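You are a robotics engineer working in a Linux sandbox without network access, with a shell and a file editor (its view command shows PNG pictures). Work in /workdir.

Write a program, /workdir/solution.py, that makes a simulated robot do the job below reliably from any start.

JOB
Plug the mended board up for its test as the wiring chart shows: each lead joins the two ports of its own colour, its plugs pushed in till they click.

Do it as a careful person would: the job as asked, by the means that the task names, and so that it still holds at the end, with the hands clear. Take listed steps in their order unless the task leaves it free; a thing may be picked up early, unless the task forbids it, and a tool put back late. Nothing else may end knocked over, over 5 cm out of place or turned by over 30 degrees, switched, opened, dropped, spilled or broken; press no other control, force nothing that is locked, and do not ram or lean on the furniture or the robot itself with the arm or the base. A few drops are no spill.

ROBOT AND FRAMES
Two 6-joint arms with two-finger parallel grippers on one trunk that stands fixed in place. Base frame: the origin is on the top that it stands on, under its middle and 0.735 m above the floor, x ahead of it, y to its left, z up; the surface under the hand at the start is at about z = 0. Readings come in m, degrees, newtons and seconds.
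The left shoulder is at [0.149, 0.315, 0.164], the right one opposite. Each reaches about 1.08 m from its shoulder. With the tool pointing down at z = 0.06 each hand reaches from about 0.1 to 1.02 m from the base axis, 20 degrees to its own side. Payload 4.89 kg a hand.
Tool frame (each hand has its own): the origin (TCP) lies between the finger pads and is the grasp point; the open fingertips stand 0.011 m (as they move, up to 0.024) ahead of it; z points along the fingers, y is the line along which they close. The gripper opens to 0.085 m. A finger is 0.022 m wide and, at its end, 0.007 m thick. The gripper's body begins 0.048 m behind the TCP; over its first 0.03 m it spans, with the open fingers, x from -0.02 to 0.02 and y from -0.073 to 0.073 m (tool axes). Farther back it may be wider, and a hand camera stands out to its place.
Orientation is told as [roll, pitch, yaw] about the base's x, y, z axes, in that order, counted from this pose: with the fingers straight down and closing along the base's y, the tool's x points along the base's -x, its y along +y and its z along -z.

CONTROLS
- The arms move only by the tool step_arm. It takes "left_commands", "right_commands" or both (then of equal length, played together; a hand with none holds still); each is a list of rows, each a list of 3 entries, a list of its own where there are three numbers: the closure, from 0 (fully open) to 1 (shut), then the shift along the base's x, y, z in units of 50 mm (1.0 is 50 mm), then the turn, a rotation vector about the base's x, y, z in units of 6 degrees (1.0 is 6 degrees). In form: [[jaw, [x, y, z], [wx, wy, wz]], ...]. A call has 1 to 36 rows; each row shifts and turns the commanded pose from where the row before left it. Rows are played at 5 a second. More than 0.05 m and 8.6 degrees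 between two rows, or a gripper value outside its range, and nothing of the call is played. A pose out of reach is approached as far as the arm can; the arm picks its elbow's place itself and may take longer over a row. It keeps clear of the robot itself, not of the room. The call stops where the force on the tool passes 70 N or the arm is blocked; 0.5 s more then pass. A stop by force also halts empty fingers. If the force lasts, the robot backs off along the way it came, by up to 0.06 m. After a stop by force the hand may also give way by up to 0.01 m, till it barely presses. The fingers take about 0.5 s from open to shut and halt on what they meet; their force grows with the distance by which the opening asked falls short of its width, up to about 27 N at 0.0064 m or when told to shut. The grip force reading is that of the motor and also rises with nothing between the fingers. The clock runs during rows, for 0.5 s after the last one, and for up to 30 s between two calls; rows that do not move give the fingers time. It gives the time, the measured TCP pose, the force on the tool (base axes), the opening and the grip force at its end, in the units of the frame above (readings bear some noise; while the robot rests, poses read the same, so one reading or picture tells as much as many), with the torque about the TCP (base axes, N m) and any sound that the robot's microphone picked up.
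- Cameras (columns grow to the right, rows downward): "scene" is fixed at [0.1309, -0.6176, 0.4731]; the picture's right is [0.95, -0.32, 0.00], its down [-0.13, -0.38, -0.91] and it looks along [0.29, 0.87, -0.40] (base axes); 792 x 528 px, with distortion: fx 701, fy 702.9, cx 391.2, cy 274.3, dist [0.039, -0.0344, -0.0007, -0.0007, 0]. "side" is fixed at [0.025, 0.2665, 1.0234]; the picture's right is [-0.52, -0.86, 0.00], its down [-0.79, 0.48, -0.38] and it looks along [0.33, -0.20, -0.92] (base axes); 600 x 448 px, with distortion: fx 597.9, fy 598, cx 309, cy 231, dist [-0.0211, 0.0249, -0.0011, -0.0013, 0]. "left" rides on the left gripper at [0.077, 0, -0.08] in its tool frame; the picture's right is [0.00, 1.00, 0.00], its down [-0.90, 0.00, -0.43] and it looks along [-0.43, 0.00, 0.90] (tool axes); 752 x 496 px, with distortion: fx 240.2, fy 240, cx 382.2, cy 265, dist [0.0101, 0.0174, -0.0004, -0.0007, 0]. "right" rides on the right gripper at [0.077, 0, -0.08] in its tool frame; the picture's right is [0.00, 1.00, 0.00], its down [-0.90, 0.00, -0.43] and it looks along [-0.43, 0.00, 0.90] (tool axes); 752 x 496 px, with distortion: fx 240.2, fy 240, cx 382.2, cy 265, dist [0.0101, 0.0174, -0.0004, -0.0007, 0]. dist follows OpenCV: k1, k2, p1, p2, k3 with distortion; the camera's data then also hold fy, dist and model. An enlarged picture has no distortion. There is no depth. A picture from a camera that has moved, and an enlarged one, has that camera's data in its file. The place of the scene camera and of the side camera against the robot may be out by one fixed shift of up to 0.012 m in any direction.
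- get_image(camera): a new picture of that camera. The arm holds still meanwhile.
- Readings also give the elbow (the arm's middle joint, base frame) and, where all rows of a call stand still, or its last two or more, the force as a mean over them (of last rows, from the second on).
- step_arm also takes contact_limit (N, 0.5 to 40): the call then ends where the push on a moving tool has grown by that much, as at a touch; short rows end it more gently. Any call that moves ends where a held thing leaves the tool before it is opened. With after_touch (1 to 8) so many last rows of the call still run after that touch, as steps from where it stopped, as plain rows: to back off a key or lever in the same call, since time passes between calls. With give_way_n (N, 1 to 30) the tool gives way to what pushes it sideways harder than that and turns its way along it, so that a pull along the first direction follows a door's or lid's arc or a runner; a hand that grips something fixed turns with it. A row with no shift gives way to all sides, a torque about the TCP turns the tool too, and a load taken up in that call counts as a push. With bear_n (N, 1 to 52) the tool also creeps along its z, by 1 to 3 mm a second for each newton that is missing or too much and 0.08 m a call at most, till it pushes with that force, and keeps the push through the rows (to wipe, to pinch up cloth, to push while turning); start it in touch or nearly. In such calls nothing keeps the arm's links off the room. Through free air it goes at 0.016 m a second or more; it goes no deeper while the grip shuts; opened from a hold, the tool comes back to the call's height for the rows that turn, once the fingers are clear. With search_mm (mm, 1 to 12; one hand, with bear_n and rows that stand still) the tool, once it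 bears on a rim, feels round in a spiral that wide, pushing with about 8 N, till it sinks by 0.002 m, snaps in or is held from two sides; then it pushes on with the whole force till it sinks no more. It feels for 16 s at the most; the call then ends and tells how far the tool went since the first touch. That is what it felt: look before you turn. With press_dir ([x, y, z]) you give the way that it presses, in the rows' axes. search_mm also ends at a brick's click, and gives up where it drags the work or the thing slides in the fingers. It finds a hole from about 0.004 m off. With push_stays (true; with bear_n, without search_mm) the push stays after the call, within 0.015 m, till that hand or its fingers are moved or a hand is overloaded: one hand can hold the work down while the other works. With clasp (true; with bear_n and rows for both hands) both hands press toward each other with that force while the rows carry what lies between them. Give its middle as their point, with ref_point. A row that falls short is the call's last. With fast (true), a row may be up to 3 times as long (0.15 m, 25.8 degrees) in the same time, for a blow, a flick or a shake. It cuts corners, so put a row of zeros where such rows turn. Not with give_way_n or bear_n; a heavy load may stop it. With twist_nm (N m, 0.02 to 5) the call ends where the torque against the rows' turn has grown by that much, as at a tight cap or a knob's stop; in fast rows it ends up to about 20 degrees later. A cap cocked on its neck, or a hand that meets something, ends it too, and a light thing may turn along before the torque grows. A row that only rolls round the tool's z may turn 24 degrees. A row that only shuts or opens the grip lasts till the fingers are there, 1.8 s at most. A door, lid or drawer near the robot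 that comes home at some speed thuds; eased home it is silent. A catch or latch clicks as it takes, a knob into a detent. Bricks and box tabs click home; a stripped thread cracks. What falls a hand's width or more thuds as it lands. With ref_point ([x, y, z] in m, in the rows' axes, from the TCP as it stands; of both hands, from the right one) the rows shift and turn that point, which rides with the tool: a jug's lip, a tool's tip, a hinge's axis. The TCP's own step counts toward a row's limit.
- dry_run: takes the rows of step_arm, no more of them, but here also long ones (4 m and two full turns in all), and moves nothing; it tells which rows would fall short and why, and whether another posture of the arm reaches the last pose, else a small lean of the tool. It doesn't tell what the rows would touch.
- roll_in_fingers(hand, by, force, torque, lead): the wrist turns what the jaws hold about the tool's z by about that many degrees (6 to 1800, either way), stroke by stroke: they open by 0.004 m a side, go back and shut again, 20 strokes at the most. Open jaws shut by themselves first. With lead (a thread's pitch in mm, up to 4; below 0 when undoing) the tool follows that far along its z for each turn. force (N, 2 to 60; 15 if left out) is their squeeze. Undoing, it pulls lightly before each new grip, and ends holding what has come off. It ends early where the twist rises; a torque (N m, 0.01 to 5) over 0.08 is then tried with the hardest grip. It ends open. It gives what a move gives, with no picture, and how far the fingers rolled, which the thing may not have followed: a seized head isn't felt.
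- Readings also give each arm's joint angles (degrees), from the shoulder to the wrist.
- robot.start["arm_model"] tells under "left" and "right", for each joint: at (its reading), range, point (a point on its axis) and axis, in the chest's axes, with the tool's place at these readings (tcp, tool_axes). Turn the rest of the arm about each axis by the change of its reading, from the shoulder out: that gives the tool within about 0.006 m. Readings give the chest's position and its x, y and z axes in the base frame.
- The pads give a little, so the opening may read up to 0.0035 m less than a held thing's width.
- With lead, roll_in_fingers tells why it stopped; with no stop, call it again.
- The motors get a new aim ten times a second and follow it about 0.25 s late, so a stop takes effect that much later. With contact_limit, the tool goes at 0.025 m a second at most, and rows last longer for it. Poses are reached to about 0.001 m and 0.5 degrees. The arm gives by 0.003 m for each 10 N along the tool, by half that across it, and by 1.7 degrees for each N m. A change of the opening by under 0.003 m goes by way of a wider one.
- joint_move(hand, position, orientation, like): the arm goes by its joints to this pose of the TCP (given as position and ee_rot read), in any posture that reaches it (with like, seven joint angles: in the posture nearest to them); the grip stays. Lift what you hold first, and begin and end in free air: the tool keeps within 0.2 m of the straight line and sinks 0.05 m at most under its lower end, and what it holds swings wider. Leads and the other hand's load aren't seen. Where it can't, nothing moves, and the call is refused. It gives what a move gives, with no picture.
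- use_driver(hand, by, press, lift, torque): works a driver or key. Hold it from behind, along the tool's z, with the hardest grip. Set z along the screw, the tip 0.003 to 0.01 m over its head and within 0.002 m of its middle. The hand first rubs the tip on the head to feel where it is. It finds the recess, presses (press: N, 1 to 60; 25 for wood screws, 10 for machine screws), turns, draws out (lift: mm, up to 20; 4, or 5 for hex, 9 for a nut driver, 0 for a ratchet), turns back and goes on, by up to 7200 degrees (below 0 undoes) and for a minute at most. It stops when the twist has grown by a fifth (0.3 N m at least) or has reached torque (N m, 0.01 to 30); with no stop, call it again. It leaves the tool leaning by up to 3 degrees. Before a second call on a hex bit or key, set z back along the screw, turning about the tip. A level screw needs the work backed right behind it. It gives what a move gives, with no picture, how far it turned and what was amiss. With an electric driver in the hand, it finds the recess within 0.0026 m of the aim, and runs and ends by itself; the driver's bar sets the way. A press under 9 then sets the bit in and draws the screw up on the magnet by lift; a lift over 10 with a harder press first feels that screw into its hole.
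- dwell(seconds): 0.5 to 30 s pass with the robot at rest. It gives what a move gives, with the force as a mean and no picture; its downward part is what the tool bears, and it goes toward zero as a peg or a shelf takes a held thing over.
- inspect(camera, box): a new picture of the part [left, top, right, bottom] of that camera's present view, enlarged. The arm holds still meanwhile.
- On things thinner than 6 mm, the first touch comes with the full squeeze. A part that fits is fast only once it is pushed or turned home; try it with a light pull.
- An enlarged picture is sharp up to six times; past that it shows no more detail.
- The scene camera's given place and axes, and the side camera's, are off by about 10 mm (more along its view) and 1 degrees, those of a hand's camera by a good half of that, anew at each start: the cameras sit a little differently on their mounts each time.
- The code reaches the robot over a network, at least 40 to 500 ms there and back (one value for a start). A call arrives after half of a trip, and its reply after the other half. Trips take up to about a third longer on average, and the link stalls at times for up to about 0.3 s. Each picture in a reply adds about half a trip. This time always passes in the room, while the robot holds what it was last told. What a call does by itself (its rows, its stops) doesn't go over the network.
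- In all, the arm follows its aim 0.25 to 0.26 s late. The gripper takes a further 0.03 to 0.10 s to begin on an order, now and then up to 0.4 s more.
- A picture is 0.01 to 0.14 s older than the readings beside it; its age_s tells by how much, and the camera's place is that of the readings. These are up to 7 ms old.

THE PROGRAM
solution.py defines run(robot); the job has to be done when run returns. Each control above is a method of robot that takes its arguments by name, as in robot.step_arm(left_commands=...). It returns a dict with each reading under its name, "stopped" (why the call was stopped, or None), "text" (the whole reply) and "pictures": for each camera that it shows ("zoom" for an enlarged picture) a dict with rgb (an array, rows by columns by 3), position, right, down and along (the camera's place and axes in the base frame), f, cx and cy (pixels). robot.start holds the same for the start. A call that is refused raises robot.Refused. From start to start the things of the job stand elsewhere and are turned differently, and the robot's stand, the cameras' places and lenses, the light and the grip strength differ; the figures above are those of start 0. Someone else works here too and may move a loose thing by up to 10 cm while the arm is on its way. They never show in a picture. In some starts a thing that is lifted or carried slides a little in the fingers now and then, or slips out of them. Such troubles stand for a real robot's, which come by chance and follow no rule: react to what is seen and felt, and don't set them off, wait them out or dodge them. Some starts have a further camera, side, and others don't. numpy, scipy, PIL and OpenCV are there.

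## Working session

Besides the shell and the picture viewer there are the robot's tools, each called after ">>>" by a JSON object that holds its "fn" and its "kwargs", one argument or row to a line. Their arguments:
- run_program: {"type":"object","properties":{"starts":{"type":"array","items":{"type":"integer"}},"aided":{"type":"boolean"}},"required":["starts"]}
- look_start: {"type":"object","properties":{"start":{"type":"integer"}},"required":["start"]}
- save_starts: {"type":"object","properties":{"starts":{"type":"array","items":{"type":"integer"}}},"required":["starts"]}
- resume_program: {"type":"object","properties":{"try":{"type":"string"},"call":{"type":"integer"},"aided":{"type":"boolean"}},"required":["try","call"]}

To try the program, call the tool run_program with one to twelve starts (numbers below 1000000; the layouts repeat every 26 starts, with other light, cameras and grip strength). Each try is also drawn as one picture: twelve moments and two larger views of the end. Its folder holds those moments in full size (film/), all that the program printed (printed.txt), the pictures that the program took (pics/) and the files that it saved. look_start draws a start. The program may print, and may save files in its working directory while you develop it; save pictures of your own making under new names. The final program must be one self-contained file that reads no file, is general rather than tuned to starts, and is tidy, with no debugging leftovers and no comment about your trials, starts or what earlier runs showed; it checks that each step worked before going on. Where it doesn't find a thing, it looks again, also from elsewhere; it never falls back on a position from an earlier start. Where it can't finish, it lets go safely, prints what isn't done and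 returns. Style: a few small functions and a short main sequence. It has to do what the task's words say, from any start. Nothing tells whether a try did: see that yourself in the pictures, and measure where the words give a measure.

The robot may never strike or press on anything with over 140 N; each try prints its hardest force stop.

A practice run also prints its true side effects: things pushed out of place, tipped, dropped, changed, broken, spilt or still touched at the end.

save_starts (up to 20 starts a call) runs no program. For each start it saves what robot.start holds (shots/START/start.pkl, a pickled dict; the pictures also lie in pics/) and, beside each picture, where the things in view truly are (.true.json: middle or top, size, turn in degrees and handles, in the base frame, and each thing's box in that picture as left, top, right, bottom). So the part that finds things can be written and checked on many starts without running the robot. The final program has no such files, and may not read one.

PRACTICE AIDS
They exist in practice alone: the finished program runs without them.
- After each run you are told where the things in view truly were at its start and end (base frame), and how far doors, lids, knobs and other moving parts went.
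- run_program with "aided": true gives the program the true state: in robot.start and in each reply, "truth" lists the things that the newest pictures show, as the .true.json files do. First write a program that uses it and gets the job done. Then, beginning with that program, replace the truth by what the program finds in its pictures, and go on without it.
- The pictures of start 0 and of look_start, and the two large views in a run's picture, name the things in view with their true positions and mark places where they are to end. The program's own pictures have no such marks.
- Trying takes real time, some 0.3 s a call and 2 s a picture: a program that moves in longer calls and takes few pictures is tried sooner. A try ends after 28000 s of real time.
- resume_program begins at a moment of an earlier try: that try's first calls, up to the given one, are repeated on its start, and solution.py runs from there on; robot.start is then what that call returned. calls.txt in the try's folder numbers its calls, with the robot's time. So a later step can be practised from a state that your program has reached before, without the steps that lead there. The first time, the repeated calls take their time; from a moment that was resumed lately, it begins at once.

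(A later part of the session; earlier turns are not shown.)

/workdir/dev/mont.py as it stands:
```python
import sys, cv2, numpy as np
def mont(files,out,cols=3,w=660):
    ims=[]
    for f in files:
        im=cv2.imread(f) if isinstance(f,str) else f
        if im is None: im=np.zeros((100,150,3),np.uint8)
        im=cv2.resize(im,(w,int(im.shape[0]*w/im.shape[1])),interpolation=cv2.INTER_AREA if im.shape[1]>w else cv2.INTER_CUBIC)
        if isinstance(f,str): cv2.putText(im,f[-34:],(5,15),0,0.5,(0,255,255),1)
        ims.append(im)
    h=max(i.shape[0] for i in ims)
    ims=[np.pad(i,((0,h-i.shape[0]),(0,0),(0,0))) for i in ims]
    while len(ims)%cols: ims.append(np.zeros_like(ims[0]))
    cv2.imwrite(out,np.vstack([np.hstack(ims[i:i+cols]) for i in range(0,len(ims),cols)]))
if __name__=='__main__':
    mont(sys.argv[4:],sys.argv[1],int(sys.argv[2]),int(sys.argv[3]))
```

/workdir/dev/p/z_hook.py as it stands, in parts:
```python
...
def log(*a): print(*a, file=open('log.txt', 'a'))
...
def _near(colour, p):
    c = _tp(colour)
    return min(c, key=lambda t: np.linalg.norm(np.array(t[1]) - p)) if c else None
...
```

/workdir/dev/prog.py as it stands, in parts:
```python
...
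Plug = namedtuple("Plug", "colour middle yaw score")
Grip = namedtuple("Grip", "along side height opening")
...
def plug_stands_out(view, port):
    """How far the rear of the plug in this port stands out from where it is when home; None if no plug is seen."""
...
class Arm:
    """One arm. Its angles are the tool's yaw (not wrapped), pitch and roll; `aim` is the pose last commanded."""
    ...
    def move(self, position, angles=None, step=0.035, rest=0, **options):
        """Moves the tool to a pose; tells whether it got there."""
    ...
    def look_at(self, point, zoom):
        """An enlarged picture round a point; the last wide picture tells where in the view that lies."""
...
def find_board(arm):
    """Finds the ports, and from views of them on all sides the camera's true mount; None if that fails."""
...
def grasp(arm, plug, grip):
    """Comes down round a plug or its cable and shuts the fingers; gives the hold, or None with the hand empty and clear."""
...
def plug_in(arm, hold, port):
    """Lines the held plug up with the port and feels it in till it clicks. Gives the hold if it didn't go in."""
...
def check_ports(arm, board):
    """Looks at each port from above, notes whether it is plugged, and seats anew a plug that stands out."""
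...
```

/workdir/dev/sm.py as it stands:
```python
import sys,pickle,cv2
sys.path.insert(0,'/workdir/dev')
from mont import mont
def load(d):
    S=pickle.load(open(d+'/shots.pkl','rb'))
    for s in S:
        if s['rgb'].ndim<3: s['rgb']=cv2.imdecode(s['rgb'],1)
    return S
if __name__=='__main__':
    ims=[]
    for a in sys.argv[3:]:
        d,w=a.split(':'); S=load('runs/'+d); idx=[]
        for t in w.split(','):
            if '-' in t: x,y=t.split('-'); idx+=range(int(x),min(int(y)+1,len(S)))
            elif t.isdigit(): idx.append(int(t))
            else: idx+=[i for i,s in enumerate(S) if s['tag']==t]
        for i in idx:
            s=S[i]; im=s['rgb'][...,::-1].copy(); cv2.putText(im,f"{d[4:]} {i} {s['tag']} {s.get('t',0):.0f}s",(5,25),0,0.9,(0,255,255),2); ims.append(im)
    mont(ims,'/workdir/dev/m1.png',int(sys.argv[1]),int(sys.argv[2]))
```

```bash
cd /workdir && python3 dev/sum.py 021; cat dev/sv.py | head -60; ls runs | tail -15
```

```text
021_start29  b b Y. Y. R. R(-5,0,27). G. G. B. B.++ 1.2+++++
021_start32  b b Y. Y. r[lean25] R. R. G. G. B. B.++++++++
021_start33  b b^!stop Y<n8,p-20>!fail@124 Y. Y. b(-5,0,27)!stop^!stop r!stop R. R.!nosnap. g G. G. B<n10,p9> B(-3,0,27)!stop.++++++++
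021_start35  b b Y. Y. b(-42,0,20) R. R. G. G. B. B.++++++++
021_start37  b b^ r Y(-5,4,27)!stop^. Y. R. R. G. G. B<n10,p9> B.++++++++
021_start38  b b Y. Y. R(-5,0,27)!stop!miss@155 R(-3,0,27)!stop!miss@167 R^. R. G. G. B. B.+++ 1.8++++
021_start43  b b Y. Y. R. R. g G. G. B. B.++++++++
021_start44  b!stop b Y. Y. R. R. G. G. B. B.++++++++
021_start45  b Y. Y. R. R. g G. G. B. B(-3,0,27)[yaw-132]!stop.++++++++
021_start46  b^ Y. Y. R^. R[yaw-134]. g[lean25] G. G. B. B.++++ -2.0+ -2.0+
021_start47  b b Y. Y. r(-5,4,34)!stop R(-5,4,34)^.!nosnap.!nosnap<n8,p-6>!nosnap!fail@240!stop R^.!nosnap<n7,p-7>!nosnap<n7,p-7>!nosnap!fail@321!stop R^.!nosnap<n8,p-8>!nosnap<n8,p-6>!nosnap!fail@403!stop R^.!nosnap<n8,p-6>!nosnap.!nosnap!fail@481!stop R^.!nosnap<n9,p-8>!nosnap<n8,p-7>!nosnap!fail@563!stop R^.!nosnap.!nosnap<n9,p-9>!nosnap!fail@647!stop R^.!nosnap.!nosnap<n9,p-6>!nosnap!fail@720!stop R^.!nosnap.!nosnap.!nosnap!fail@800!stop R^.!nosnap.!nosnap.!nosnap!fail@877!stop R^<n7,p0>!nosnap.!nosnap<n9,p-7>!nosnap!fail@964!stop R^.!nosnap.!nosnap.!nosnap!fail@1041!stop R^.!nosnap.!nosnap<n9,p-7>!nosnap!fail@1118!stop R^.!nosnap.!nosnap.!nosnap!fail@1193!stop g[lean25] G. G. B<n10,p-13>!fail@1342!stop B<n10,p-6> B. NONE None+ None+ -1.1+++ NONE None+ None+ -1.3+++ NONE None+ None+ -1.2+++ NONE None+ None+ -1.1+++ NONE None+ None+ -1.1+++ NONE None+ None+ -1.2+++
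021_start48  b b Y. Y. b(-5,0,27)!stop R. R. G. G. B. B.++++++++
# top-down crops of the survey pictures of a run:  sv.py run first last cols width
import sys,pickle,cv2; sys.path.insert(0,'/workdir/dev')
from prog import *
from sm import load
from mont import mont
ims=[]
for a in sys.argv[3:]:
    d,w=a.split(':'); S=load('runs/'+d); P=pickle.load(open('runs/'+d+'/ports.pkl','rb')); c=np.mean([p[1] for p in P],0); t0,t1=map(float,w.split('-')); last=-9
    for i,s in enumerate(S):
        if s['tag']=='survey' and t0<=s['t']<=t1 and i!=last+1:
            top=View(s,s['mount']).from_above(np.array([c[0]-.33,c[1]-.32]),(380,640),0.01)[::-1,::-1,::-1].astype(np.uint8).copy()
            cv2.putText(top,f"{d[4:]} {i} {s['t']:.0f}s",(5,370),0,0.8,(0,255,255),2); ims.append(top)
        if s['tag']=='survey': last=i
mont(ims,'/workdir/dev/m1.png',int(sys.argv[1]),int(sys.argv[2]))
018_start9
019_start12
020_start3
021_start29
021_start32
021_start33
021_start35
021_start37
021_start38
021_start43
021_start44
021_start45
021_start46
021_start47
021_start48
```

View /workdir/dev/m1.png

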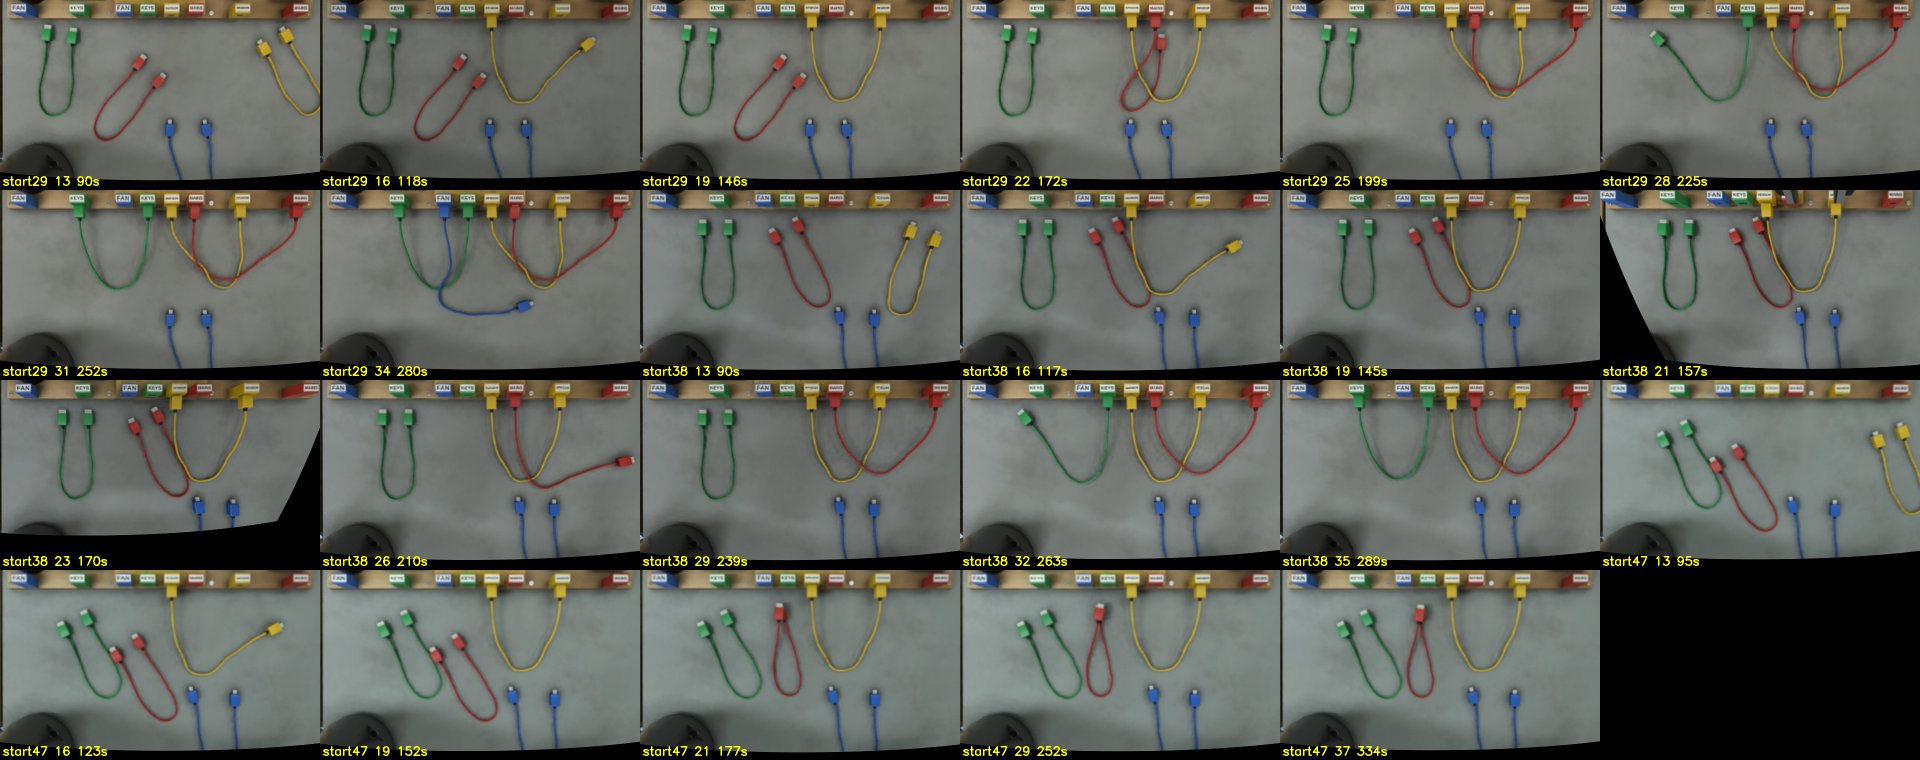

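```bash
cd /workdir && awk '/t=14[0-9]|t=15[0-9]|t=16[0-9]|mv 14[0-9]|mv 15[0-9]|mv 16[0-9]/' runs/021_start38/log.txt | cut -c1-260; grep plug_stands runs/021_start38/log.txt runs/021_start29/log.txt runs/021_start46/log.txt | cut -c1-220; ls runs/021_start38
```

```text
    mv 141.2 l 3 [0.3743 0.0201 0.0514] [-0.1, 0.1, 0.2] 0.0269 [-0.4, 0.2, 1.4]
    mv 142.4 l 3 [0.3748 0.0198 0.1021] [-0.1, 0.0, 0.2] 0.0269 [0.8, -0.3, 0.0]
plug_in t=142.4 OK None [0.4s]
    mv 144.8 l 9 [0.3501 0.1701 0.27  ] [-0.1, 9.9, 0.2] 0.0269 [-0.1, 0.6, 0.5]
survey t=144.8 r(0.334,0.220,26|1.32) r(0.356,0.172,24|1.30) b(0.172,0.089,8|1.28) b(0.167,0.019,-0|1.22) g(0.350,0.312,-2|1.21) g(0.350,0.363,-4|1.20) [1.2s]
next_step t=144.8 r(0.356,0.172,24|1.30) -> [0.3786 0.1044 0.0325] [0.0s]
    mv 148.1 l 7 [0.4163 0.1721 0.1104] [-0.1, 0.1, 0.1] 0.0269 [0.5, 0.7, 0.1]
choose_grip t=148.1 r(0.357,0.173,24|1.33) (-5, 3, 0, 27) true ('r', [0.356, 0.173, 0.006], 25.0, 90) [0.2s]
choose_pose t=148.1 (array([0.3507, 0.1737, 0.0255]), array([24.5,  0. ,  0. ])) [0.0s]
    mv 149.9 l 4 [0.3512 0.1741 0.0655] [24.4, -0.2, 0.2] 0.0269 [0.0, -0.3, -0.1]
    mv 152.0 l 14 [0.3503 0.1736 0.0515] [24.3, -0.1, 0.1] 0.0269 [0.7, 0.1, 0.3] stopped in row 8 (left hand): the force on the tool changed by as much as was asked; the commanded pose now li
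    mv 152.8 l 1 [0.351  0.1735 0.0524] [24.3, -0.1, 0.2] 0.0269 [-0.4, -0.1, 0.6]
    mv 153.9 l 3 [0.3511 0.1734 0.0524] [24.3, -0.1, 0.2] 0.0269 [0.1, -0.3, -0.2]
    mv 155.1 l 3 [0.3506 0.1738 0.1028] [24.3, -0.1, 0.2] 0.0269 [-0.3, -0.7, 0.5]
take t=155.1 None [0.4s]
    mv 157.0 l 7 [0.3197 0.0515 0.22  ] [0.1, 9.9, -0.2] 0.0269 [0.3, -0.2, 0.1]
survey t=157.0 b(0.168,0.020,2|1.29) b(0.173,0.090,11|1.28) r(0.357,0.173,26|1.23) r(0.335,0.221,28|1.23) g(0.352,0.318,8|1.18) g(0.351,0.370,9|1.17) [1.2s]
next_step t=157.0 r(0.357,0.173,26|1.23) -> [0.3786 0.1044 0.0325] [0.0s]
    mv 160.4 l 8 [0.4176 0.1749 0.1098] [0.2, 0.1, 0.0] 0.0269 [-0.2, -0.2, -0.2]
choose_grip t=160.4 r(0.357,0.173,24|1.33) (-3, 3, 0, 27) true ('r', [0.356, 0.173, 0.006], 25.0, 90) [0.2s]
choose_pose t=160.4 (array([0.3525, 0.1746, 0.0255]), array([24.5,  0. ,  0. ])) [0.0s]
    mv 162.4 l 4 [0.3531 0.1748 0.0654] [24.8, -0.1, 0.2] 0.0269 [0.9, 0.3, 0.1]
    mv 164.5 l 14 [0.3534 0.1747 0.0504] [24.7, 0.0, 0.1] 0.0269 [-0.6, -0.1, 2.9] stopped in row 8 (left hand): the force on the tool changed by as much as was asked; the commanded pose now li
    mv 165.2 l 1 [0.3534 0.1747 0.0507] [24.7, 0.0, 0.2] 0.0269 [0.1, -1.0, 2.6]
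    mv 166.4 l 3 [0.3534 0.1746 0.0507] [24.7, 0.0, 0.2] 0.0269 [0.2, -0.8, 1.3]
    mv 167.6 l 3 [0.353  0.1757 0.1015] [24.7, 0.0, 0.2] 0.0269 [0.6, 0.0, -0.3]
take t=167.6 None [0.4s]
    mv 169.5 l 7 [0.3682 0.2905 0.2194] [0.2, 10.2, -0.1] 0.0269 [-0.4, 0.2, -0.1]
survey t=169.5 g(0.351,0.314,0|1.31) r(0.334,0.219,24|1.30) g(0.350,0.366,1|1.26) r(0.356,0.174,27|1.22) b(0.173,0.089,8|1.15) b(0.168,0.019,-1|1.12) [1.3s]
next_step t=169.5 r(0.334,0.219,24|1.30) -> [0.3786 0.1044 0.0325] [0.0s]
runs/021_start38/log.txt:plug_stands_out t=346.0 red 0.1 seat [ 0.3786 -0.0846  0.0325] true ('r', [0.379, -0.085, 0.032], 0.0, 90) [0.1s]
runs/021_start38/log.txt:plug_stands_out t=348.0 yellow -0.0 seat [0.3785 0.0204 0.0325] true ('y', [0.379, 0.02, 0.032], 0.0, 89) [0.1s]
runs/021_start38/log.txt:plug_stands_out t=349.8 red -0.0 seat [0.3786 0.1044 0.0325] true ('r', [0.379, 0.104, 0.032], 0.0, 89) [0.1s]
runs/021_start38/log.txt:plug_stands_out t=351.3 yellow 1.8 seat [0.3785 0.1483 0.0325] true ('y', [0.377, 0.148, 0.03], 2.0, 97) [0.1s]
runs/021_start38/log.txt:plug_stands_out t=352.9 green -0.0 seat [0.3785 0.1924 0.0325] true ('g', [0.379, 0.192, 0.032], 0.0, 90) [0.1s]
runs/021_start38/log.txt:plug_stands_out t=354.4 blue 0.2 seat [0.3785 0.2363 0.0325] true ('b', [0.379, 0.236, 0.032], -1.0, 90) [0.1s]
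runs/021_start38/log.txt:plug_stands_out t=356.2 green -0.0 seat [0.3785 0.3202 0.0325] true ('g', [0.379, 0.32, 0.032], 0.0, 90) [0.1s]
runs/021_start38/log.txt:plug_stands_out t=358.1 blue 0.1 seat [0.3785 0.4252 0.0325] true ('b', [0.379, 0.425, 0.032], 0.0, 90) [0.1s]
runs/021_start29/log.txt:plug_stands_out t=310.6 red -0.0 seat [ 0.3774 -0.0851  0.0325] true ('r', [0.379, -0.085, 0.032], 0.0, 89) [0.1s]
runs/021_start29/log.txt:plug_stands_out t=312.4 yellow -0.0 seat [0.3775 0.0199 0.0325] true ('y', [0.379, 0.02, 0.032], 0.0, 90) [0.1s]
runs/021_start29/log.txt:plug_stands_out t=314.2 red 1.2 seat [0.3775 0.104  0.0325] true ('r', [0.378, 0.104, 0.03], -1.0, 96) [0.1s]
runs/021_start29/log.txt:plug_stands_out t=315.9 yellow -0.4 seat [0.3775 0.148  0.0325] true ('y', [0.379, 0.148, 0.032], 0.0, 90) [0.1s]
runs/021_start29/log.txt:plug_stands_out t=317.5 green 0.1 seat [0.3775 0.1921 0.0325] true ('g', [0.379, 0.192, 0.032], 0.0, 90) [0.1s]
runs/021_start29/log.txt:plug_stands_out t=319.2 blue 0.3 seat [0.3776 0.236  0.0325] true ('b', [0.379, 0.236, 0.032], 0.0, 89) [0.1s]
runs/021_start29/log.txt:plug_stands_out t=321.0 green -0.2 seat [0.3776 0.3199 0.0325] true ('g', [0.379, 0.32, 0.032], 0.0, 90) [0.1s]
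runs/021_start29/log.txt:plug_stands_out t=323.1 blue 0.4 seat [0.3777 0.4252 0.0325] true ('b', [0.379, 0.425, 0.032], 0.0, 88) [0.1s]
runs/021_start46/log.txt:plug_stands_out t=382.0 red 0.1 seat [ 0.3785 -0.0856  0.0325] true ('r', [0.379, -0.085, 0.032], 0.0, 90) [0.1s]
runs/021_start46/log.txt:plug_stands_out t=384.4 yellow -0.4 seat [0.3783 0.0198 0.0325] true ('y', [0.379, 0.02, 0.032], 0.0, 89) [0.1s]
runs/021_start46/log.txt:plug_stands_out t=386.7 red -0.1 seat [0.3783 0.1037 0.0325] true ('r', [0.379, 0.104, 0.032], 0.0, 90) [0.1s]
runs/021_start46/log.txt:plug_stands_out t=388.8 yellow -0.7 seat [0.3782 0.1477 0.0325] true ('y', [0.379, 0.148, 0.032], 0.0, 90) [0.1s]
runs/021_start46/log.txt:plug_stands_out t=390.7 green -2.0 seat [0.3782 0.1917 0.0325] true ('g', [0.379, 0.192, 0.032], 0.0, 90) [0.1s]
runs/021_start46/log.txt:plug_stands_out t=392.7 blue -0.4 seat [0.3782 0.2357 0.0325] true ('b', [0.379, 0.236, 0.032], 0.0, 90) [0.1s]
runs/021_start46/log.txt:plug_stands_out t=395.0 green -2.0 seat [0.3782 0.3196 0.0325] true ('g', [0.379, 0.32, 0.032], 0.0, 90) [0.1s]
runs/021_start46/log.txt:plug_stands_out t=397.2 blue -0.5 seat [0.3781 0.4245 0.0325] true ('b', [0.379, 0.425, 0.032], 0.0, 89) [0.1s]
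calls.txt
film
film.png
log.txt
pics
ports.pkl
printed.txt
shots.pkl
solution.py
```

```bash
cd /workdir && awk '/t=1[5-9][0-9]\.|mv 1[5-9][0-9]\.|t=2[0-4][0-9]\.|mv 2[0-4][0-9]\./' runs/021_start47/log.txt | cut -c1-250
```

```text
    mv 152.4 l 9 [0.3476 0.1703 0.2685] [0.3, 10.1, 0.2] 0.0266 [0.0, -0.6, -0.8]
survey t=152.4 r(0.281,0.212,30|1.32) r(0.255,0.257,32|1.30) b(0.174,0.103,14|1.27) g(0.329,0.316,26|1.21) b(0.166,0.017,-2|1.19) g(0.306,0.360,22|1.18) [1.0s]
next_step t=152.4 r(0.255,0.257,32|1.30) -> None [0.0s]
    mv 155.8 l 8 [0.315  0.2564 0.109 ] [0.2, 0.2, -0.1] 0.0266 [-0.1, 0.0, -0.8]
choose_grip t=155.8 r(0.255,0.258,31|1.33) (-5, 0, 4, 34) true ('r', [0.255, 0.258, 0.006], 31.0, 90) [0.2s]
choose_pose t=155.8 (array([0.2507, 0.2556, 0.0295]), array([31.,  0.,  0.])) [0.0s]
    mv 158.4 l 5 [0.25   0.2573 0.0695] [31.0, 0.0, -0.2] 0.0343 [0.8, 0.2, -0.2]
    mv 161.9 l 14 [0.2505 0.2552 0.0295] [30.9, 0.1, -0.1] 0.0343 [-0.6, 0.1, -0.2]
    mv 164.1 l 7 [0.2504 0.2551 0.0295] [30.9, 0.1, -0.1] 0.0182 [0.2, 0.4, 0.2]
    mv 165.4 l 3 [0.2504 0.2549 0.0766] [30.9, 0.1, -0.1] 0.0182 [-0.4, -0.7, 0.6]
take t=165.4 Hold(offset=array([ 0.0056,  0.    , -0.0235]), lean=np.float64(0.0), roll=0) [0.4s]
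parking_spot t=165.4 [0.3386 0.2102 0.006 ] [0.1s]
    mv 166.4 l 1 [0.2505 0.2549 0.0764] [30.9, 0.1, -0.1] 0.0182 [-0.2, -0.3, 0.3]
    mv 168.1 l 5 [0.3322 0.2104 0.0694] [-0.1, -0.1, 0.0] 0.0182 [0.7, 0.8, -0.1]
    mv 171.0 l 14 [0.3337 0.2109 0.0419] [0.0, -0.1, 0.1] 0.0182 [0.8, -0.2, 1.0] stopped in row 12 (left hand): the force on the tool changed by as much as was asked; the commanded pose now l
    mv 171.9 l 1 [0.3329 0.2108 0.0426] [0.0, -0.1, 0.1] 0.0182 [0.8, -0.2, 0.0]
    mv 173.4 l 3 [0.3333 0.2107 0.0424] [0.0, -0.1, 0.1] 0.0462 [0.0, 0.6, 0.5]
    mv 174.6 l 3 [0.3325 0.2111 0.093 ] [0.0, -0.2, 0.0] 0.0462 [-0.7, -0.7, 0.8]
    mv 176.9 l 8 [0.3459 0.1718 0.2715] [0.0, 10.0, -0.1] 0.0462 [0.5, -0.7, -0.1]
    mv 179.8 l 6 [0.3173 0.0491 0.2205] [0.0, 10.0, -0.1] 0.0462 [-0.2, 0.4, 0.1]
    mv 183.7 l 10 [0.3677 0.29   0.2197] [0.0, 10.0, -0.1] 0.0462 [-0.6, -0.9, -0.6]
    mv 186.9 l 8 [0.2663 0.1403 0.2477] [0.0, 10.0, -0.1] 0.0462 [-0.4, -0.7, 0.7]
survey t=186.9 b(0.166,0.019,0|1.30) g(0.328,0.316,26|1.28) b(0.174,0.104,14|1.28) g(0.305,0.363,27|1.26) r(0.340,0.207,-4|1.20) [3.4s]
next_step t=186.9 r(0.340,0.207,-4|1.20) -> [0.3775 0.1043 0.0325] [0.0s]
    mv 190.2 l 8 [0.3984 0.208  0.1119] [0.0, 0.2, -0.1] 0.0462 [-0.5, 0.5, 0.8]
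choose_grip t=190.2 r(0.340,0.212,-2|1.18) (-5, 0, 4, 34) true ('r', [0.34, 0.206, 0.006], 16.0, 90) [0.1s]
choose_pose t=190.2 (array([0.3353, 0.2124, 0.0295]), array([-2.5,  0. ,  0. ])) [0.0s]
    mv 192.2 l 3 [0.3341 0.2133 0.0716] [-2.2, -0.2, -0.1] 0.0341 [0.6, -0.3, -0.4]
    mv 195.6 l 14 [0.3353 0.2112 0.0289] [-2.2, 0.0, -0.1] 0.0341 [0.2, 0.4, -0.2]
    mv 197.7 l 7 [0.3353 0.2112 0.029 ] [-2.2, 0.0, -0.1] 0.018 [-0.6, 0.8, -0.6]
    mv 198.9 l 3 [0.3343 0.212  0.0768] [-2.2, 0.0, -0.1] 0.018 [-0.4, -1.0, -0.5]
take t=198.9 Hold(offset=array([ 0.0049,  0.    , -0.023 ]), lean=np.float64(0.0), roll=0) [0.2s]
parking_spot t=198.9 [0.3386 0.2102 0.006 ] [0.1s]
    mv 203.0 l 16 [0.3036 0.2135 0.3906] [-2.2, 0.0, -0.1] 0.018 [0.7, 0.7, -0.4]
    mv 208.1 l 22 [ 0.2667 -0.0975  0.3877] [71.2, 0.1, 0.1] 0.018 [-0.4, 0.4, -0.2]
    mv 209.6 l 4 [ 0.2723 -0.0862  0.3184] [71.2, 0.1, 0.1] 0.018 [0.2, -0.1, 0.5]
    mv 212.0 l 9 [0.3149 0.0418 0.2182] [71.2, 0.1, 0.0] 0.018 [-0.8, -0.7, 0.1]
    mv 214.3 l 8 [0.3357 0.1009 0.0798] [71.2, 0.1, 0.1] 0.018 [0.5, 0.3, 0.1]
hoist t=214.3 True [ 0.2584 -0.1298  0.006 ] [0.3375 0.1043 0.006 ] [0.0s]
    mv 217.4 l 11 [0.3314 0.1051 0.0779] [-0.3, 0.0, -0.1] 0.018 [-0.2, -0.7, 0.1]
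    mv 218.7 l 3 [0.3522 0.1057 0.0548] [-0.2, 0.0, -0.1] 0.018 [-0.4, 0.2, -0.9]
held_pose t=218.7 [  4.9   0.6 -10.4] -2.4 n=8 true (array([  5.8,   0.3, -10.8]), (0.0, 93)) [0.3s]
    mv 220.3 l 2 [0.3604 0.1049 0.043 ] [-0.1, 0.2, 0.0] 0.018 [-0.1, -0.3, -0.2]
    mv 226.2 l 3 [0.3699 0.1042 0.0415] [-0.3, 3.0, 0.0] 0.018 [0.2, -0.7, -0.3] the left tool went since the first touch: [0.0059, -0.0005, -0.0009] stopped in row 3 (left hand): it sank and bears again, or is held from two sides; the commanded pose
    mv 227.2 l 2 [0.3534 0.1028 0.0425] [-0.3, 0.6, -0.1] 0.018 [0.4, 0.1, -0.7]
held_pose t=227.2 [  4.8   0.6 -10.1] -5.3 n=8 true (array([ 5.7,  0.2, -9.4]), (0.0, 95)) [0.3s]
    mv 228.9 l 2 [0.3609 0.103  0.0433] [0.2, 3.5, 0.1] 0.018 [0.1, 0.7, 0.0]
    mv 233.6 l 3 [0.3717 0.104  0.0428] [-0.1, 7.1, -0.3] 0.018 [-1.2, -1.0, -0.7] the left tool went since the first touch: [0.0064, 0.0009, -0.0002] stopped in row 3 (left hand): it sank and bears again, or is held from two sides; the commanded pos
    mv 234.7 l 2 [0.353  0.105  0.0435] [-0.1, 3.0, 0.1] 0.018 [-0.6, 0.3, -0.4]
held_pose t=234.7 [  5.1   0.2 -10.3] -6.1 n=8 true (array([  5.5,  -0. , -10.2]), (0.0, 93)) [0.3s]
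    mv 236.4 l 2 [0.3617 0.1045 0.0432] [-0.1, 4.1, -0.2] 0.018 [-0.1, 0.6, -0.6]
    mv 239.8 l 3 [0.3709 0.1041 0.0421] [-0.2, 5.0, -0.2] 0.018 [-1.5, -0.5, -0.2] the left tool went since the first touch: [0.0052, -0.0005, -0.0011] stopped in row 3 (left hand): it sank and bears again, or is held from two sides; the commanded po
    mv 240.7 l 1 [0.3541 0.1049 0.0431] [-0.2, 4.2, 0.2] 0.018 [0.3, 0.2, 0.0]
plug_in t=240.7 FAILED Hold(offset=array([ 0.0051,  0.0002, -0.0103]), lean=np.float64(4.10015999202912), roll=0) [1.1s]
    mv 241.8 l 2 [0.3526 0.1052 0.0758] [-0.2, 4.0, 0.2] 0.018 [-0.4, 0.4, -0.8]
    mv 243.6 l 6 [0.3333 0.2111 0.057 ] [-0.2, 4.0, 0.2] 0.018 [0.2, 0.5, 0.6]
    mv 246.6 l 14 [0.3335 0.2108 0.0299] [-0.2, 4.0, 0.2] 0.018 [-0.5, 0.7, 0.2] stopped in row 12 (left hand): the force on the tool changed by as much as was asked; the commanded pose now l
    mv 247.5 l 1 [0.3336 0.2108 0.031 ] [-0.2, 4.0, 0.2] 0.018 [0.3, 0.0, 0.4]
    mv 248.9 l 3 [0.3341 0.2109 0.0308] [-0.2, 4.0, 0.2] 0.0459 [0.3, -0.1, -0.1]
```

```bash
cd /workdir && tail -3 runs/021_start38/calls.txt; tail -2 runs/021_start29/calls.txt; cat > dev/p/z_pull.py <<'EOF'

def _run(robot):
    arm = Arm(robot, "left")
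    board = find_board(arm)
    for port in (board.ports[0], board.ports[1], board.ports[2], board.ports[3]):
        arm.move(port.seat + 0.04 * port.inward + 0.085 * Z, (port.yaw, 0, 0), rest=2)
        out = plug_stands_out(arm.look_at(port.seat, 4), port)
        if port.colour == 'blue': continue
        hold = grasp(arm, Plug(port.colour, port.seat - out * port.inward, port.yaw, 1), Grip(-5, 0, 0, 27))
        arm.look_at(port.seat, 4); log('TRUE', _near(port.colour, port.seat))
        for i in range(8):
            arm.move(arm.aim[0] - 0.0005 * port.inward, rest=2)
        arm.look_at(port.seat, 4); log('TRUE', _near(port.colour, port.seat))
        plug_in(arm, hold, port)
    check_ports(arm, board)
EOF
cat dev/prog.py dev/p/z_hook.py dev/p/z_pull.py > solution.py; grep -h plug_stands runs/01[78]*/log.txt runs/021*/log.txt | awk '{print $4}' | sort -n | uniq -c | tr '\n' ';'
```

```text
228 358.1 s step_arm
229 358.2 s inspect
230 360.7 s step_arm
202 323.1 s inspect
203 325.7 s step_arm
      2 -2.0;      1 -1.3;      2 -1.2;      3 -1.1;      2 -0.9;      2 -0.8;      3 -0.7;      9 -0.6;     11 -0.5;     28 -0.4;     45 -0.3;     60 -0.2;     68 -0.1;     51 -0.0;     44 None;     51 0.1;     33 0.2;     12 0.3;      7 0.4;      2 0.5;      1 0.6;      1 0.8;      1 1.2;      1 1.8;
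```

>>> {"fn": "resume_program", "kwargs": {
  "try": "021_start38",
  "call": 230,
  "aided": true
}}

```text
start 38: the program ran to its end; ended at 493 s after 105 calls; force stops 0; side effects: none; picture: runs/022_start38/film.png
truly, at the start (base frame, m): blue lead middle [0.25, 0.039, 0.003]; blue plug middle [0.342, 0.082, 0.006], turned -80.0 degrees; blue plug middle [0.351, 0.031, 0.006], turned -80.0 degrees; green lead middle [0.253, 0.339, 0.003]; green plug middle [0.35, 0.365, 0.006], turned -90.0 degrees; green plug middle [0.35, 0.313, 0.006], turned -90.0 degrees; yellow lead middle [0.245, -0.044, 0.003]; yellow plug middle [0.345, -0.053, 0.006], turned -110.0 degrees; yellow plug middle [0.327, -0.102, 0.006], turned -110.0 degrees; red lead middle [0.256, 0.154, 0.003]; red plug middle [0.333, 0.22, 0.006], turned -65.0 degrees; red plug middle [0.356, 0.173, 0.006], turned -65.0 degrees; wiring chart middle [0.589, 0.16, 0.133], turned -90.0 degrees; red scrap tray middle [0.32, 0.595, 0.014], turned -90.0 degrees; new copper stator middle [0.41, 0.715, 0.019], turned -90.0 degrees; burnt stator middle [0.235, 0.715, 0.019], turned -90.0 degrees
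truly, at the end (base frame, m): blue lead middle [0.306, 0.333, 0.029]; blue plug middle [0.379, 0.236, 0.032], turned -91.0 degrees; blue plug middle [0.379, 0.425, 0.032], turned -90.0 degrees; green lead middle [0.286, 0.255, 0.016]; green plug middle [0.379, 0.32, 0.032], turned -90.0 degrees; green plug middle [0.379, 0.192, 0.032], turned -90.0 degrees; yellow lead middle [0.286, 0.084, 0.017]; yellow plug middle [0.379, 0.148, 0.032], turned -90.0 degrees; yellow plug middle [0.379, 0.02, 0.032], turned -90.0 degrees; red lead middle [0.292, 0.01, 0.019]; red plug middle [0.379, 0.104, 0.032], turned -90.0 degrees; red plug middle [0.379, -0.085, 0.032], turned -90.0 degrees; red scrap tray middle [0.32, 0.595, 0.014], turned -90.0 degrees; new copper stator middle [0.41, 0.715, 0.019], turned -90.0 degrees; wiring chart middle [0.589, 0.16, 0.133], turned -90.0 degrees; white block capacitor middle [0.325, -0.32, 0.018], turned -90.0 degrees
```

```bash
cd /workdir && awk '/plug_stands_out/{f=1} f' runs/022_start38/log.txt | grep -v shot | cut -c1-200 | head -75
```

```text
plug_stands_out t=398.1 yellow 2.0 seat [0.3787 0.1483 0.0325] true ('y', [0.377, 0.147, 0.03], 2.0, 97) [0.1s]
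choose_pose t=398.1 (array([0.3717, 0.1483, 0.052 ]), array([0.0199, 0.    , 0.    ])) [0.0s]
    mv 399.3 l 2 [0.3726 0.1502 0.0908] [-0.3, -0.1, -0.3] 0.0271 [-0.3, 0.2, -0.7]
    mv 402.6 l 14 [0.3727 0.1503 0.0509] [-0.3, 0.1, -0.3] 0.0271 [-0.1, -0.4, 0.3]
    mv 404.8 l 7 [0.3726 0.1488 0.0511] [-0.2, -0.1, -0.4] 0.0181 [-1.1, -3.1, 1.4]
TRUE ('y', [0.377, 0.148, 0.03], -1.0, 96)
    mv 406.1 l 3 [0.3726 0.1488 0.0511] [-0.2, -0.1, -0.4] 0.0181 [-1.7, -3.4, 1.8]
    mv 407.3 l 3 [0.3726 0.1488 0.0511] [-0.2, -0.1, -0.4] 0.0181 [2.9, -4.1, 0.4]
    mv 408.4 l 3 [0.3726 0.1487 0.0511] [-0.2, -0.1, -0.4] 0.0181 [2.7, -3.5, -0.2]
    mv 409.6 l 3 [0.3725 0.1488 0.0511] [-0.2, -0.3, -0.4] 0.0181 [5.6, -4.1, 0.9]
    mv 410.7 l 3 [0.3725 0.1487 0.0511] [-0.2, -0.3, -0.4] 0.0181 [5.5, -4.2, 0.0]
    mv 411.9 l 3 [0.3723 0.1488 0.051 ] [-0.2, -0.4, -0.4] 0.0181 [8.1, -4.9, -0.1]
    mv 413.1 l 3 [0.3722 0.1488 0.051 ] [-0.2, -0.4, -0.5] 0.0181 [8.3, -4.1, 0.5]
    mv 414.2 l 3 [0.3717 0.1488 0.0508] [-0.2, -0.4, -0.5] 0.0181 [8.5, -4.8, 0.2]
TRUE ('y', [0.376, 0.149, 0.03], -1.0, 97)
    mv 415.3 l 2 [0.3549 0.1501 0.051 ] [0.0, 0.0, -0.2] 0.0181 [-0.1, -0.2, 0.4] heard: pop
held_pose t=415.3 [  5.    0.6 -21.1] -5.5 n=9 true (array([  4.1,  -0. , -21. ]), (-1.0, 96)) [0.4s]
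    mv 416.8 l 2 [0.3641 0.1496 0.0536] [-0.1, 3.8, 0.0] 0.0181 [0.2, -0.7, -0.1]
    mv 421.5 l 3 [0.3775 0.1479 0.0539] [0.0, 7.2, -0.4] 0.0181 [-1.6, 0.7, 0.3] the left tool went since the first touch: [0.0078, -0.0009, 0.001] heard: snap stopped in row 3 (left hand): it sank an
    mv 422.9 l 3 [0.3775 0.1479 0.0539] [0.0, 7.2, -0.4] 0.027 [0.8, -0.2, -0.5]
    mv 424.0 l 3 [0.3774 0.1483 0.1032] [0.0, 7.1, -0.4] 0.027 [0.7, -0.9, 0.4]
plug_in t=424.0 OK None [0.5s]
    mv 425.4 l 4 [0.419  0.1927 0.1171] [0.0, 0.2, 0.1] 0.027 [-0.1, -0.2, -0.4]
plug_stands_out t=425.4 green -0.0 seat [0.3787 0.1923 0.0325] true ('g', [0.379, 0.192, 0.032], 0.0, 90) [0.1s]
choose_pose t=425.4 (array([0.3737, 0.1923, 0.052 ]), array([0.0199, 0.    , 0.    ])) [0.0s]
    mv 426.6 l 2 [0.3739 0.1932 0.0923] [0.0, 0.1, 0.1] 0.027 [0.2, 1.3, -0.2]
    mv 430.0 l 14 [0.374  0.1926 0.0511] [0.0, 0.2, 0.1] 0.027 [0.5, 0.0, 0.5]
    mv 432.0 l 7 [0.3739 0.1924 0.0511] [0.1, 0.2, 0.1] 0.0178 [0.1, -0.6, 0.0]
TRUE ('g', [0.379, 0.192, 0.032], 0.0, 90)
    mv 433.3 l 3 [0.3738 0.1924 0.051 ] [0.0, -0.1, 0.0] 0.0178 [3.8, -0.4, 0.4]
    mv 434.4 l 3 [0.3738 0.1924 0.051 ] [0.0, -0.1, 0.0] 0.0178 [3.4, 0.0, -1.1]
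    mv 435.6 l 3 [0.3737 0.1924 0.051 ] [0.0, -0.2, -0.1] 0.0178 [5.9, -1.3, 0.0]
    mv 436.7 l 3 [0.3737 0.1924 0.051 ] [0.0, -0.2, -0.1] 0.0178 [6.1, -1.3, 0.0]
    mv 437.9 l 3 [0.3737 0.1924 0.051 ] [0.0, -0.2, -0.1] 0.0178 [5.9, -1.3, 0.7]
    mv 439.1 l 3 [0.3733 0.1922 0.0511] [0.0, -0.3, -0.1] 0.0178 [8.3, -2.4, -0.1]
    mv 440.2 l 3 [0.3729 0.1923 0.0511] [0.0, -0.4, -0.1] 0.0178 [8.8, -0.7, 0.2]
    mv 441.4 l 3 [0.3726 0.1923 0.0511] [0.0, -0.4, -0.1] 0.0178 [8.9, -1.8, 0.9]
TRUE ('g', [0.378, 0.192, 0.032], 0.0, 91)
    mv 442.4 l 2 [0.3538 0.1922 0.0517] [0.0, -0.2, 0.0] 0.0178 [-1.3, -0.8, 1.3] heard: pop
held_pose t=442.4 [  5.6   0.4 -18.9] 0.2 n=9 true (array([  5.1,  -0.2, -18.7]), (0.0, 90)) [0.3s]
    mv 443.8 l 2 [0.3608 0.1915 0.0519] [0.0, -2.3, -0.3] 0.0178 [0.4, 0.6, 0.3]
    mv 448.1 l 3 [0.3742 0.1923 0.0518] [-0.1, 0.8, -0.3] 0.0178 [-1.2, 0.4, 0.9] the left tool went since the first touch: [0.0067, 0.0003, 0.001] heard: snap stopped in row 3 (left hand): it sank an
    mv 449.4 l 3 [0.3742 0.1923 0.0517] [-0.1, 0.8, -0.3] 0.0269 [-0.2, 0.3, 0.5]
    mv 450.6 l 3 [0.3743 0.1923 0.1018] [-0.1, 0.7, -0.3] 0.0269 [0.3, -0.1, 0.0]
plug_in t=450.6 OK None [0.4s]
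    mv 451.9 l 4 [0.4203 0.2364 0.1183] [-0.1, 0.2, 0.1] 0.0269 [0.4, 0.0, 0.8]
plug_stands_out t=451.9 blue 0.1 seat [0.3786 0.2362 0.0325] true ('b', [0.379, 0.236, 0.032], -1.0, 90) [0.1s]
    mv 453.9 l 6 [0.4193 0.1046 0.1174] [-0.1, 0.2, 0.1] 0.0269 [-0.5, -0.9, 0.5]
plug_stands_out t=453.9 red -0.0 seat [0.3788 0.1043 0.0325] true ('r', [0.379, 0.104, 0.032], 0.0, 90) [0.1s]
choose_pose t=453.9 (array([0.3738, 0.1043, 0.052 ]), array([0.0199, 0.    , 0.    ])) [0.0s]
    mv 455.1 l 2 [0.3751 0.1044 0.0929] [-0.1, 0.0, 0.1] 0.0269 [0.1, 0.0, 0.0]
    mv 458.5 l 14 [0.3736 0.1037 0.0517] [-0.1, 0.1, 0.1] 0.0269 [0.3, 0.7, 0.3]
    mv 460.5 l 7 [0.3735 0.1038 0.0516] [-0.1, 0.2, 0.1] 0.018 [0.1, -0.1, -0.3]
TRUE ('r', [0.379, 0.104, 0.032], 0.0, 90)
    mv 461.8 l 3 [0.3735 0.1038 0.0516] [-0.1, 0.1, 0.1] 0.018 [-0.4, -0.5, 1.4]
    mv 462.9 l 3 [0.3734 0.1039 0.0516] [-0.1, 0.0, 0.1] 0.018 [2.2, -0.6, -0.5]
    mv 464.1 l 3 [0.3734 0.1039 0.0516] [-0.1, 0.0, 0.1] 0.018 [3.1, 0.9, 0.4]
    mv 465.2 l 3 [0.3734 0.1039 0.0515] [-0.1, -0.1, 0.0] 0.018 [5.8, -1.3, -0.1]
    mv 466.4 l 3 [0.3734 0.1039 0.0515] [-0.1, -0.1, 0.0] 0.018 [5.7, -1.2, 0.1]
    mv 467.5 l 3 [0.373  0.1041 0.0516] [-0.1, -0.2, 0.0] 0.018 [7.7, -1.0, -0.7]
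    mv 468.7 l 3 [0.373  0.1041 0.0516] [-0.1, -0.2, 0.0] 0.018 [7.6, -1.2, -0.7]
    mv 469.9 l 3 [0.3729 0.1041 0.0516] [-0.1, -0.2, 0.0] 0.018 [8.1, -0.9, -1.1]
TRUE ('r', [0.379, 0.104, 0.032], 0.0, 90)
    mv 470.9 l 2 [0.354  0.105  0.0513] [-0.1, -0.2, 0.0] 0.018 [0.6, -0.8, 0.7] heard: pop
held_pose t=470.9 [  6.2   0.7 -19. ] 0.5 n=10 true (array([  5.9,   0. , -19.3]), (0.0, 90)) [0.4s]
    mv 472.4 l 2 [0.3608 0.1036 0.0513] [-0.1, -2.6, 0.1] 0.018 [-0.7, -1.4, -0.3]
    mv 476.3 l 3 [0.3736 0.1042 0.0519] [0.0, 0.3, -0.7] 0.018 [-0.9, -0.4, -0.8] the left tool went since the first touch: [0.0074, -0.0003, 0.001] heard: snap stopped in row 3 (left hand): it sank a
    mv 477.6 l 3 [0.3736 0.1042 0.0519] [0.0, 0.3, -0.7] 0.0268 [0.3, 0.0, 0.0]
    mv 478.8 l 3 [0.3732 0.1053 0.1017] [0.0, 0.2, -0.8] 0.0268 [0.2, 0.3, -1.1]
plug_in t=478.8 OK None [0.5s]
    mv 480.9 l 8 [ 0.4178 -0.0845  0.1157] [0.0, 0.0, 0.0] 0.0268 [-0.8, -1.1, -0.1]
plug_stands_out t=480.9 red 0.4 seat [ 0.3788 -0.0845  0.0325] true ('r', [0.379, -0.085, 0.032], 0.0, 90) [0.1s]
    mv 482.7 l 5 [0.4185 0.0197 0.1169] [0.0, -0.1, 0.0] 0.0268 [-0.4, -0.2, -0.4]
plug_stands_out t=482.7 yellow 0.2 seat [0.3788 0.0203 0.0325] true ('y', [0.379, 0.02, 0.032], 0.0, 90) [0.1s]
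    mv 484.4 l 5 [0.4186 0.1038 0.1173] [0.0, -0.1, 0.0] 0.0268 [-0.1, -0.4, 0.4]
```

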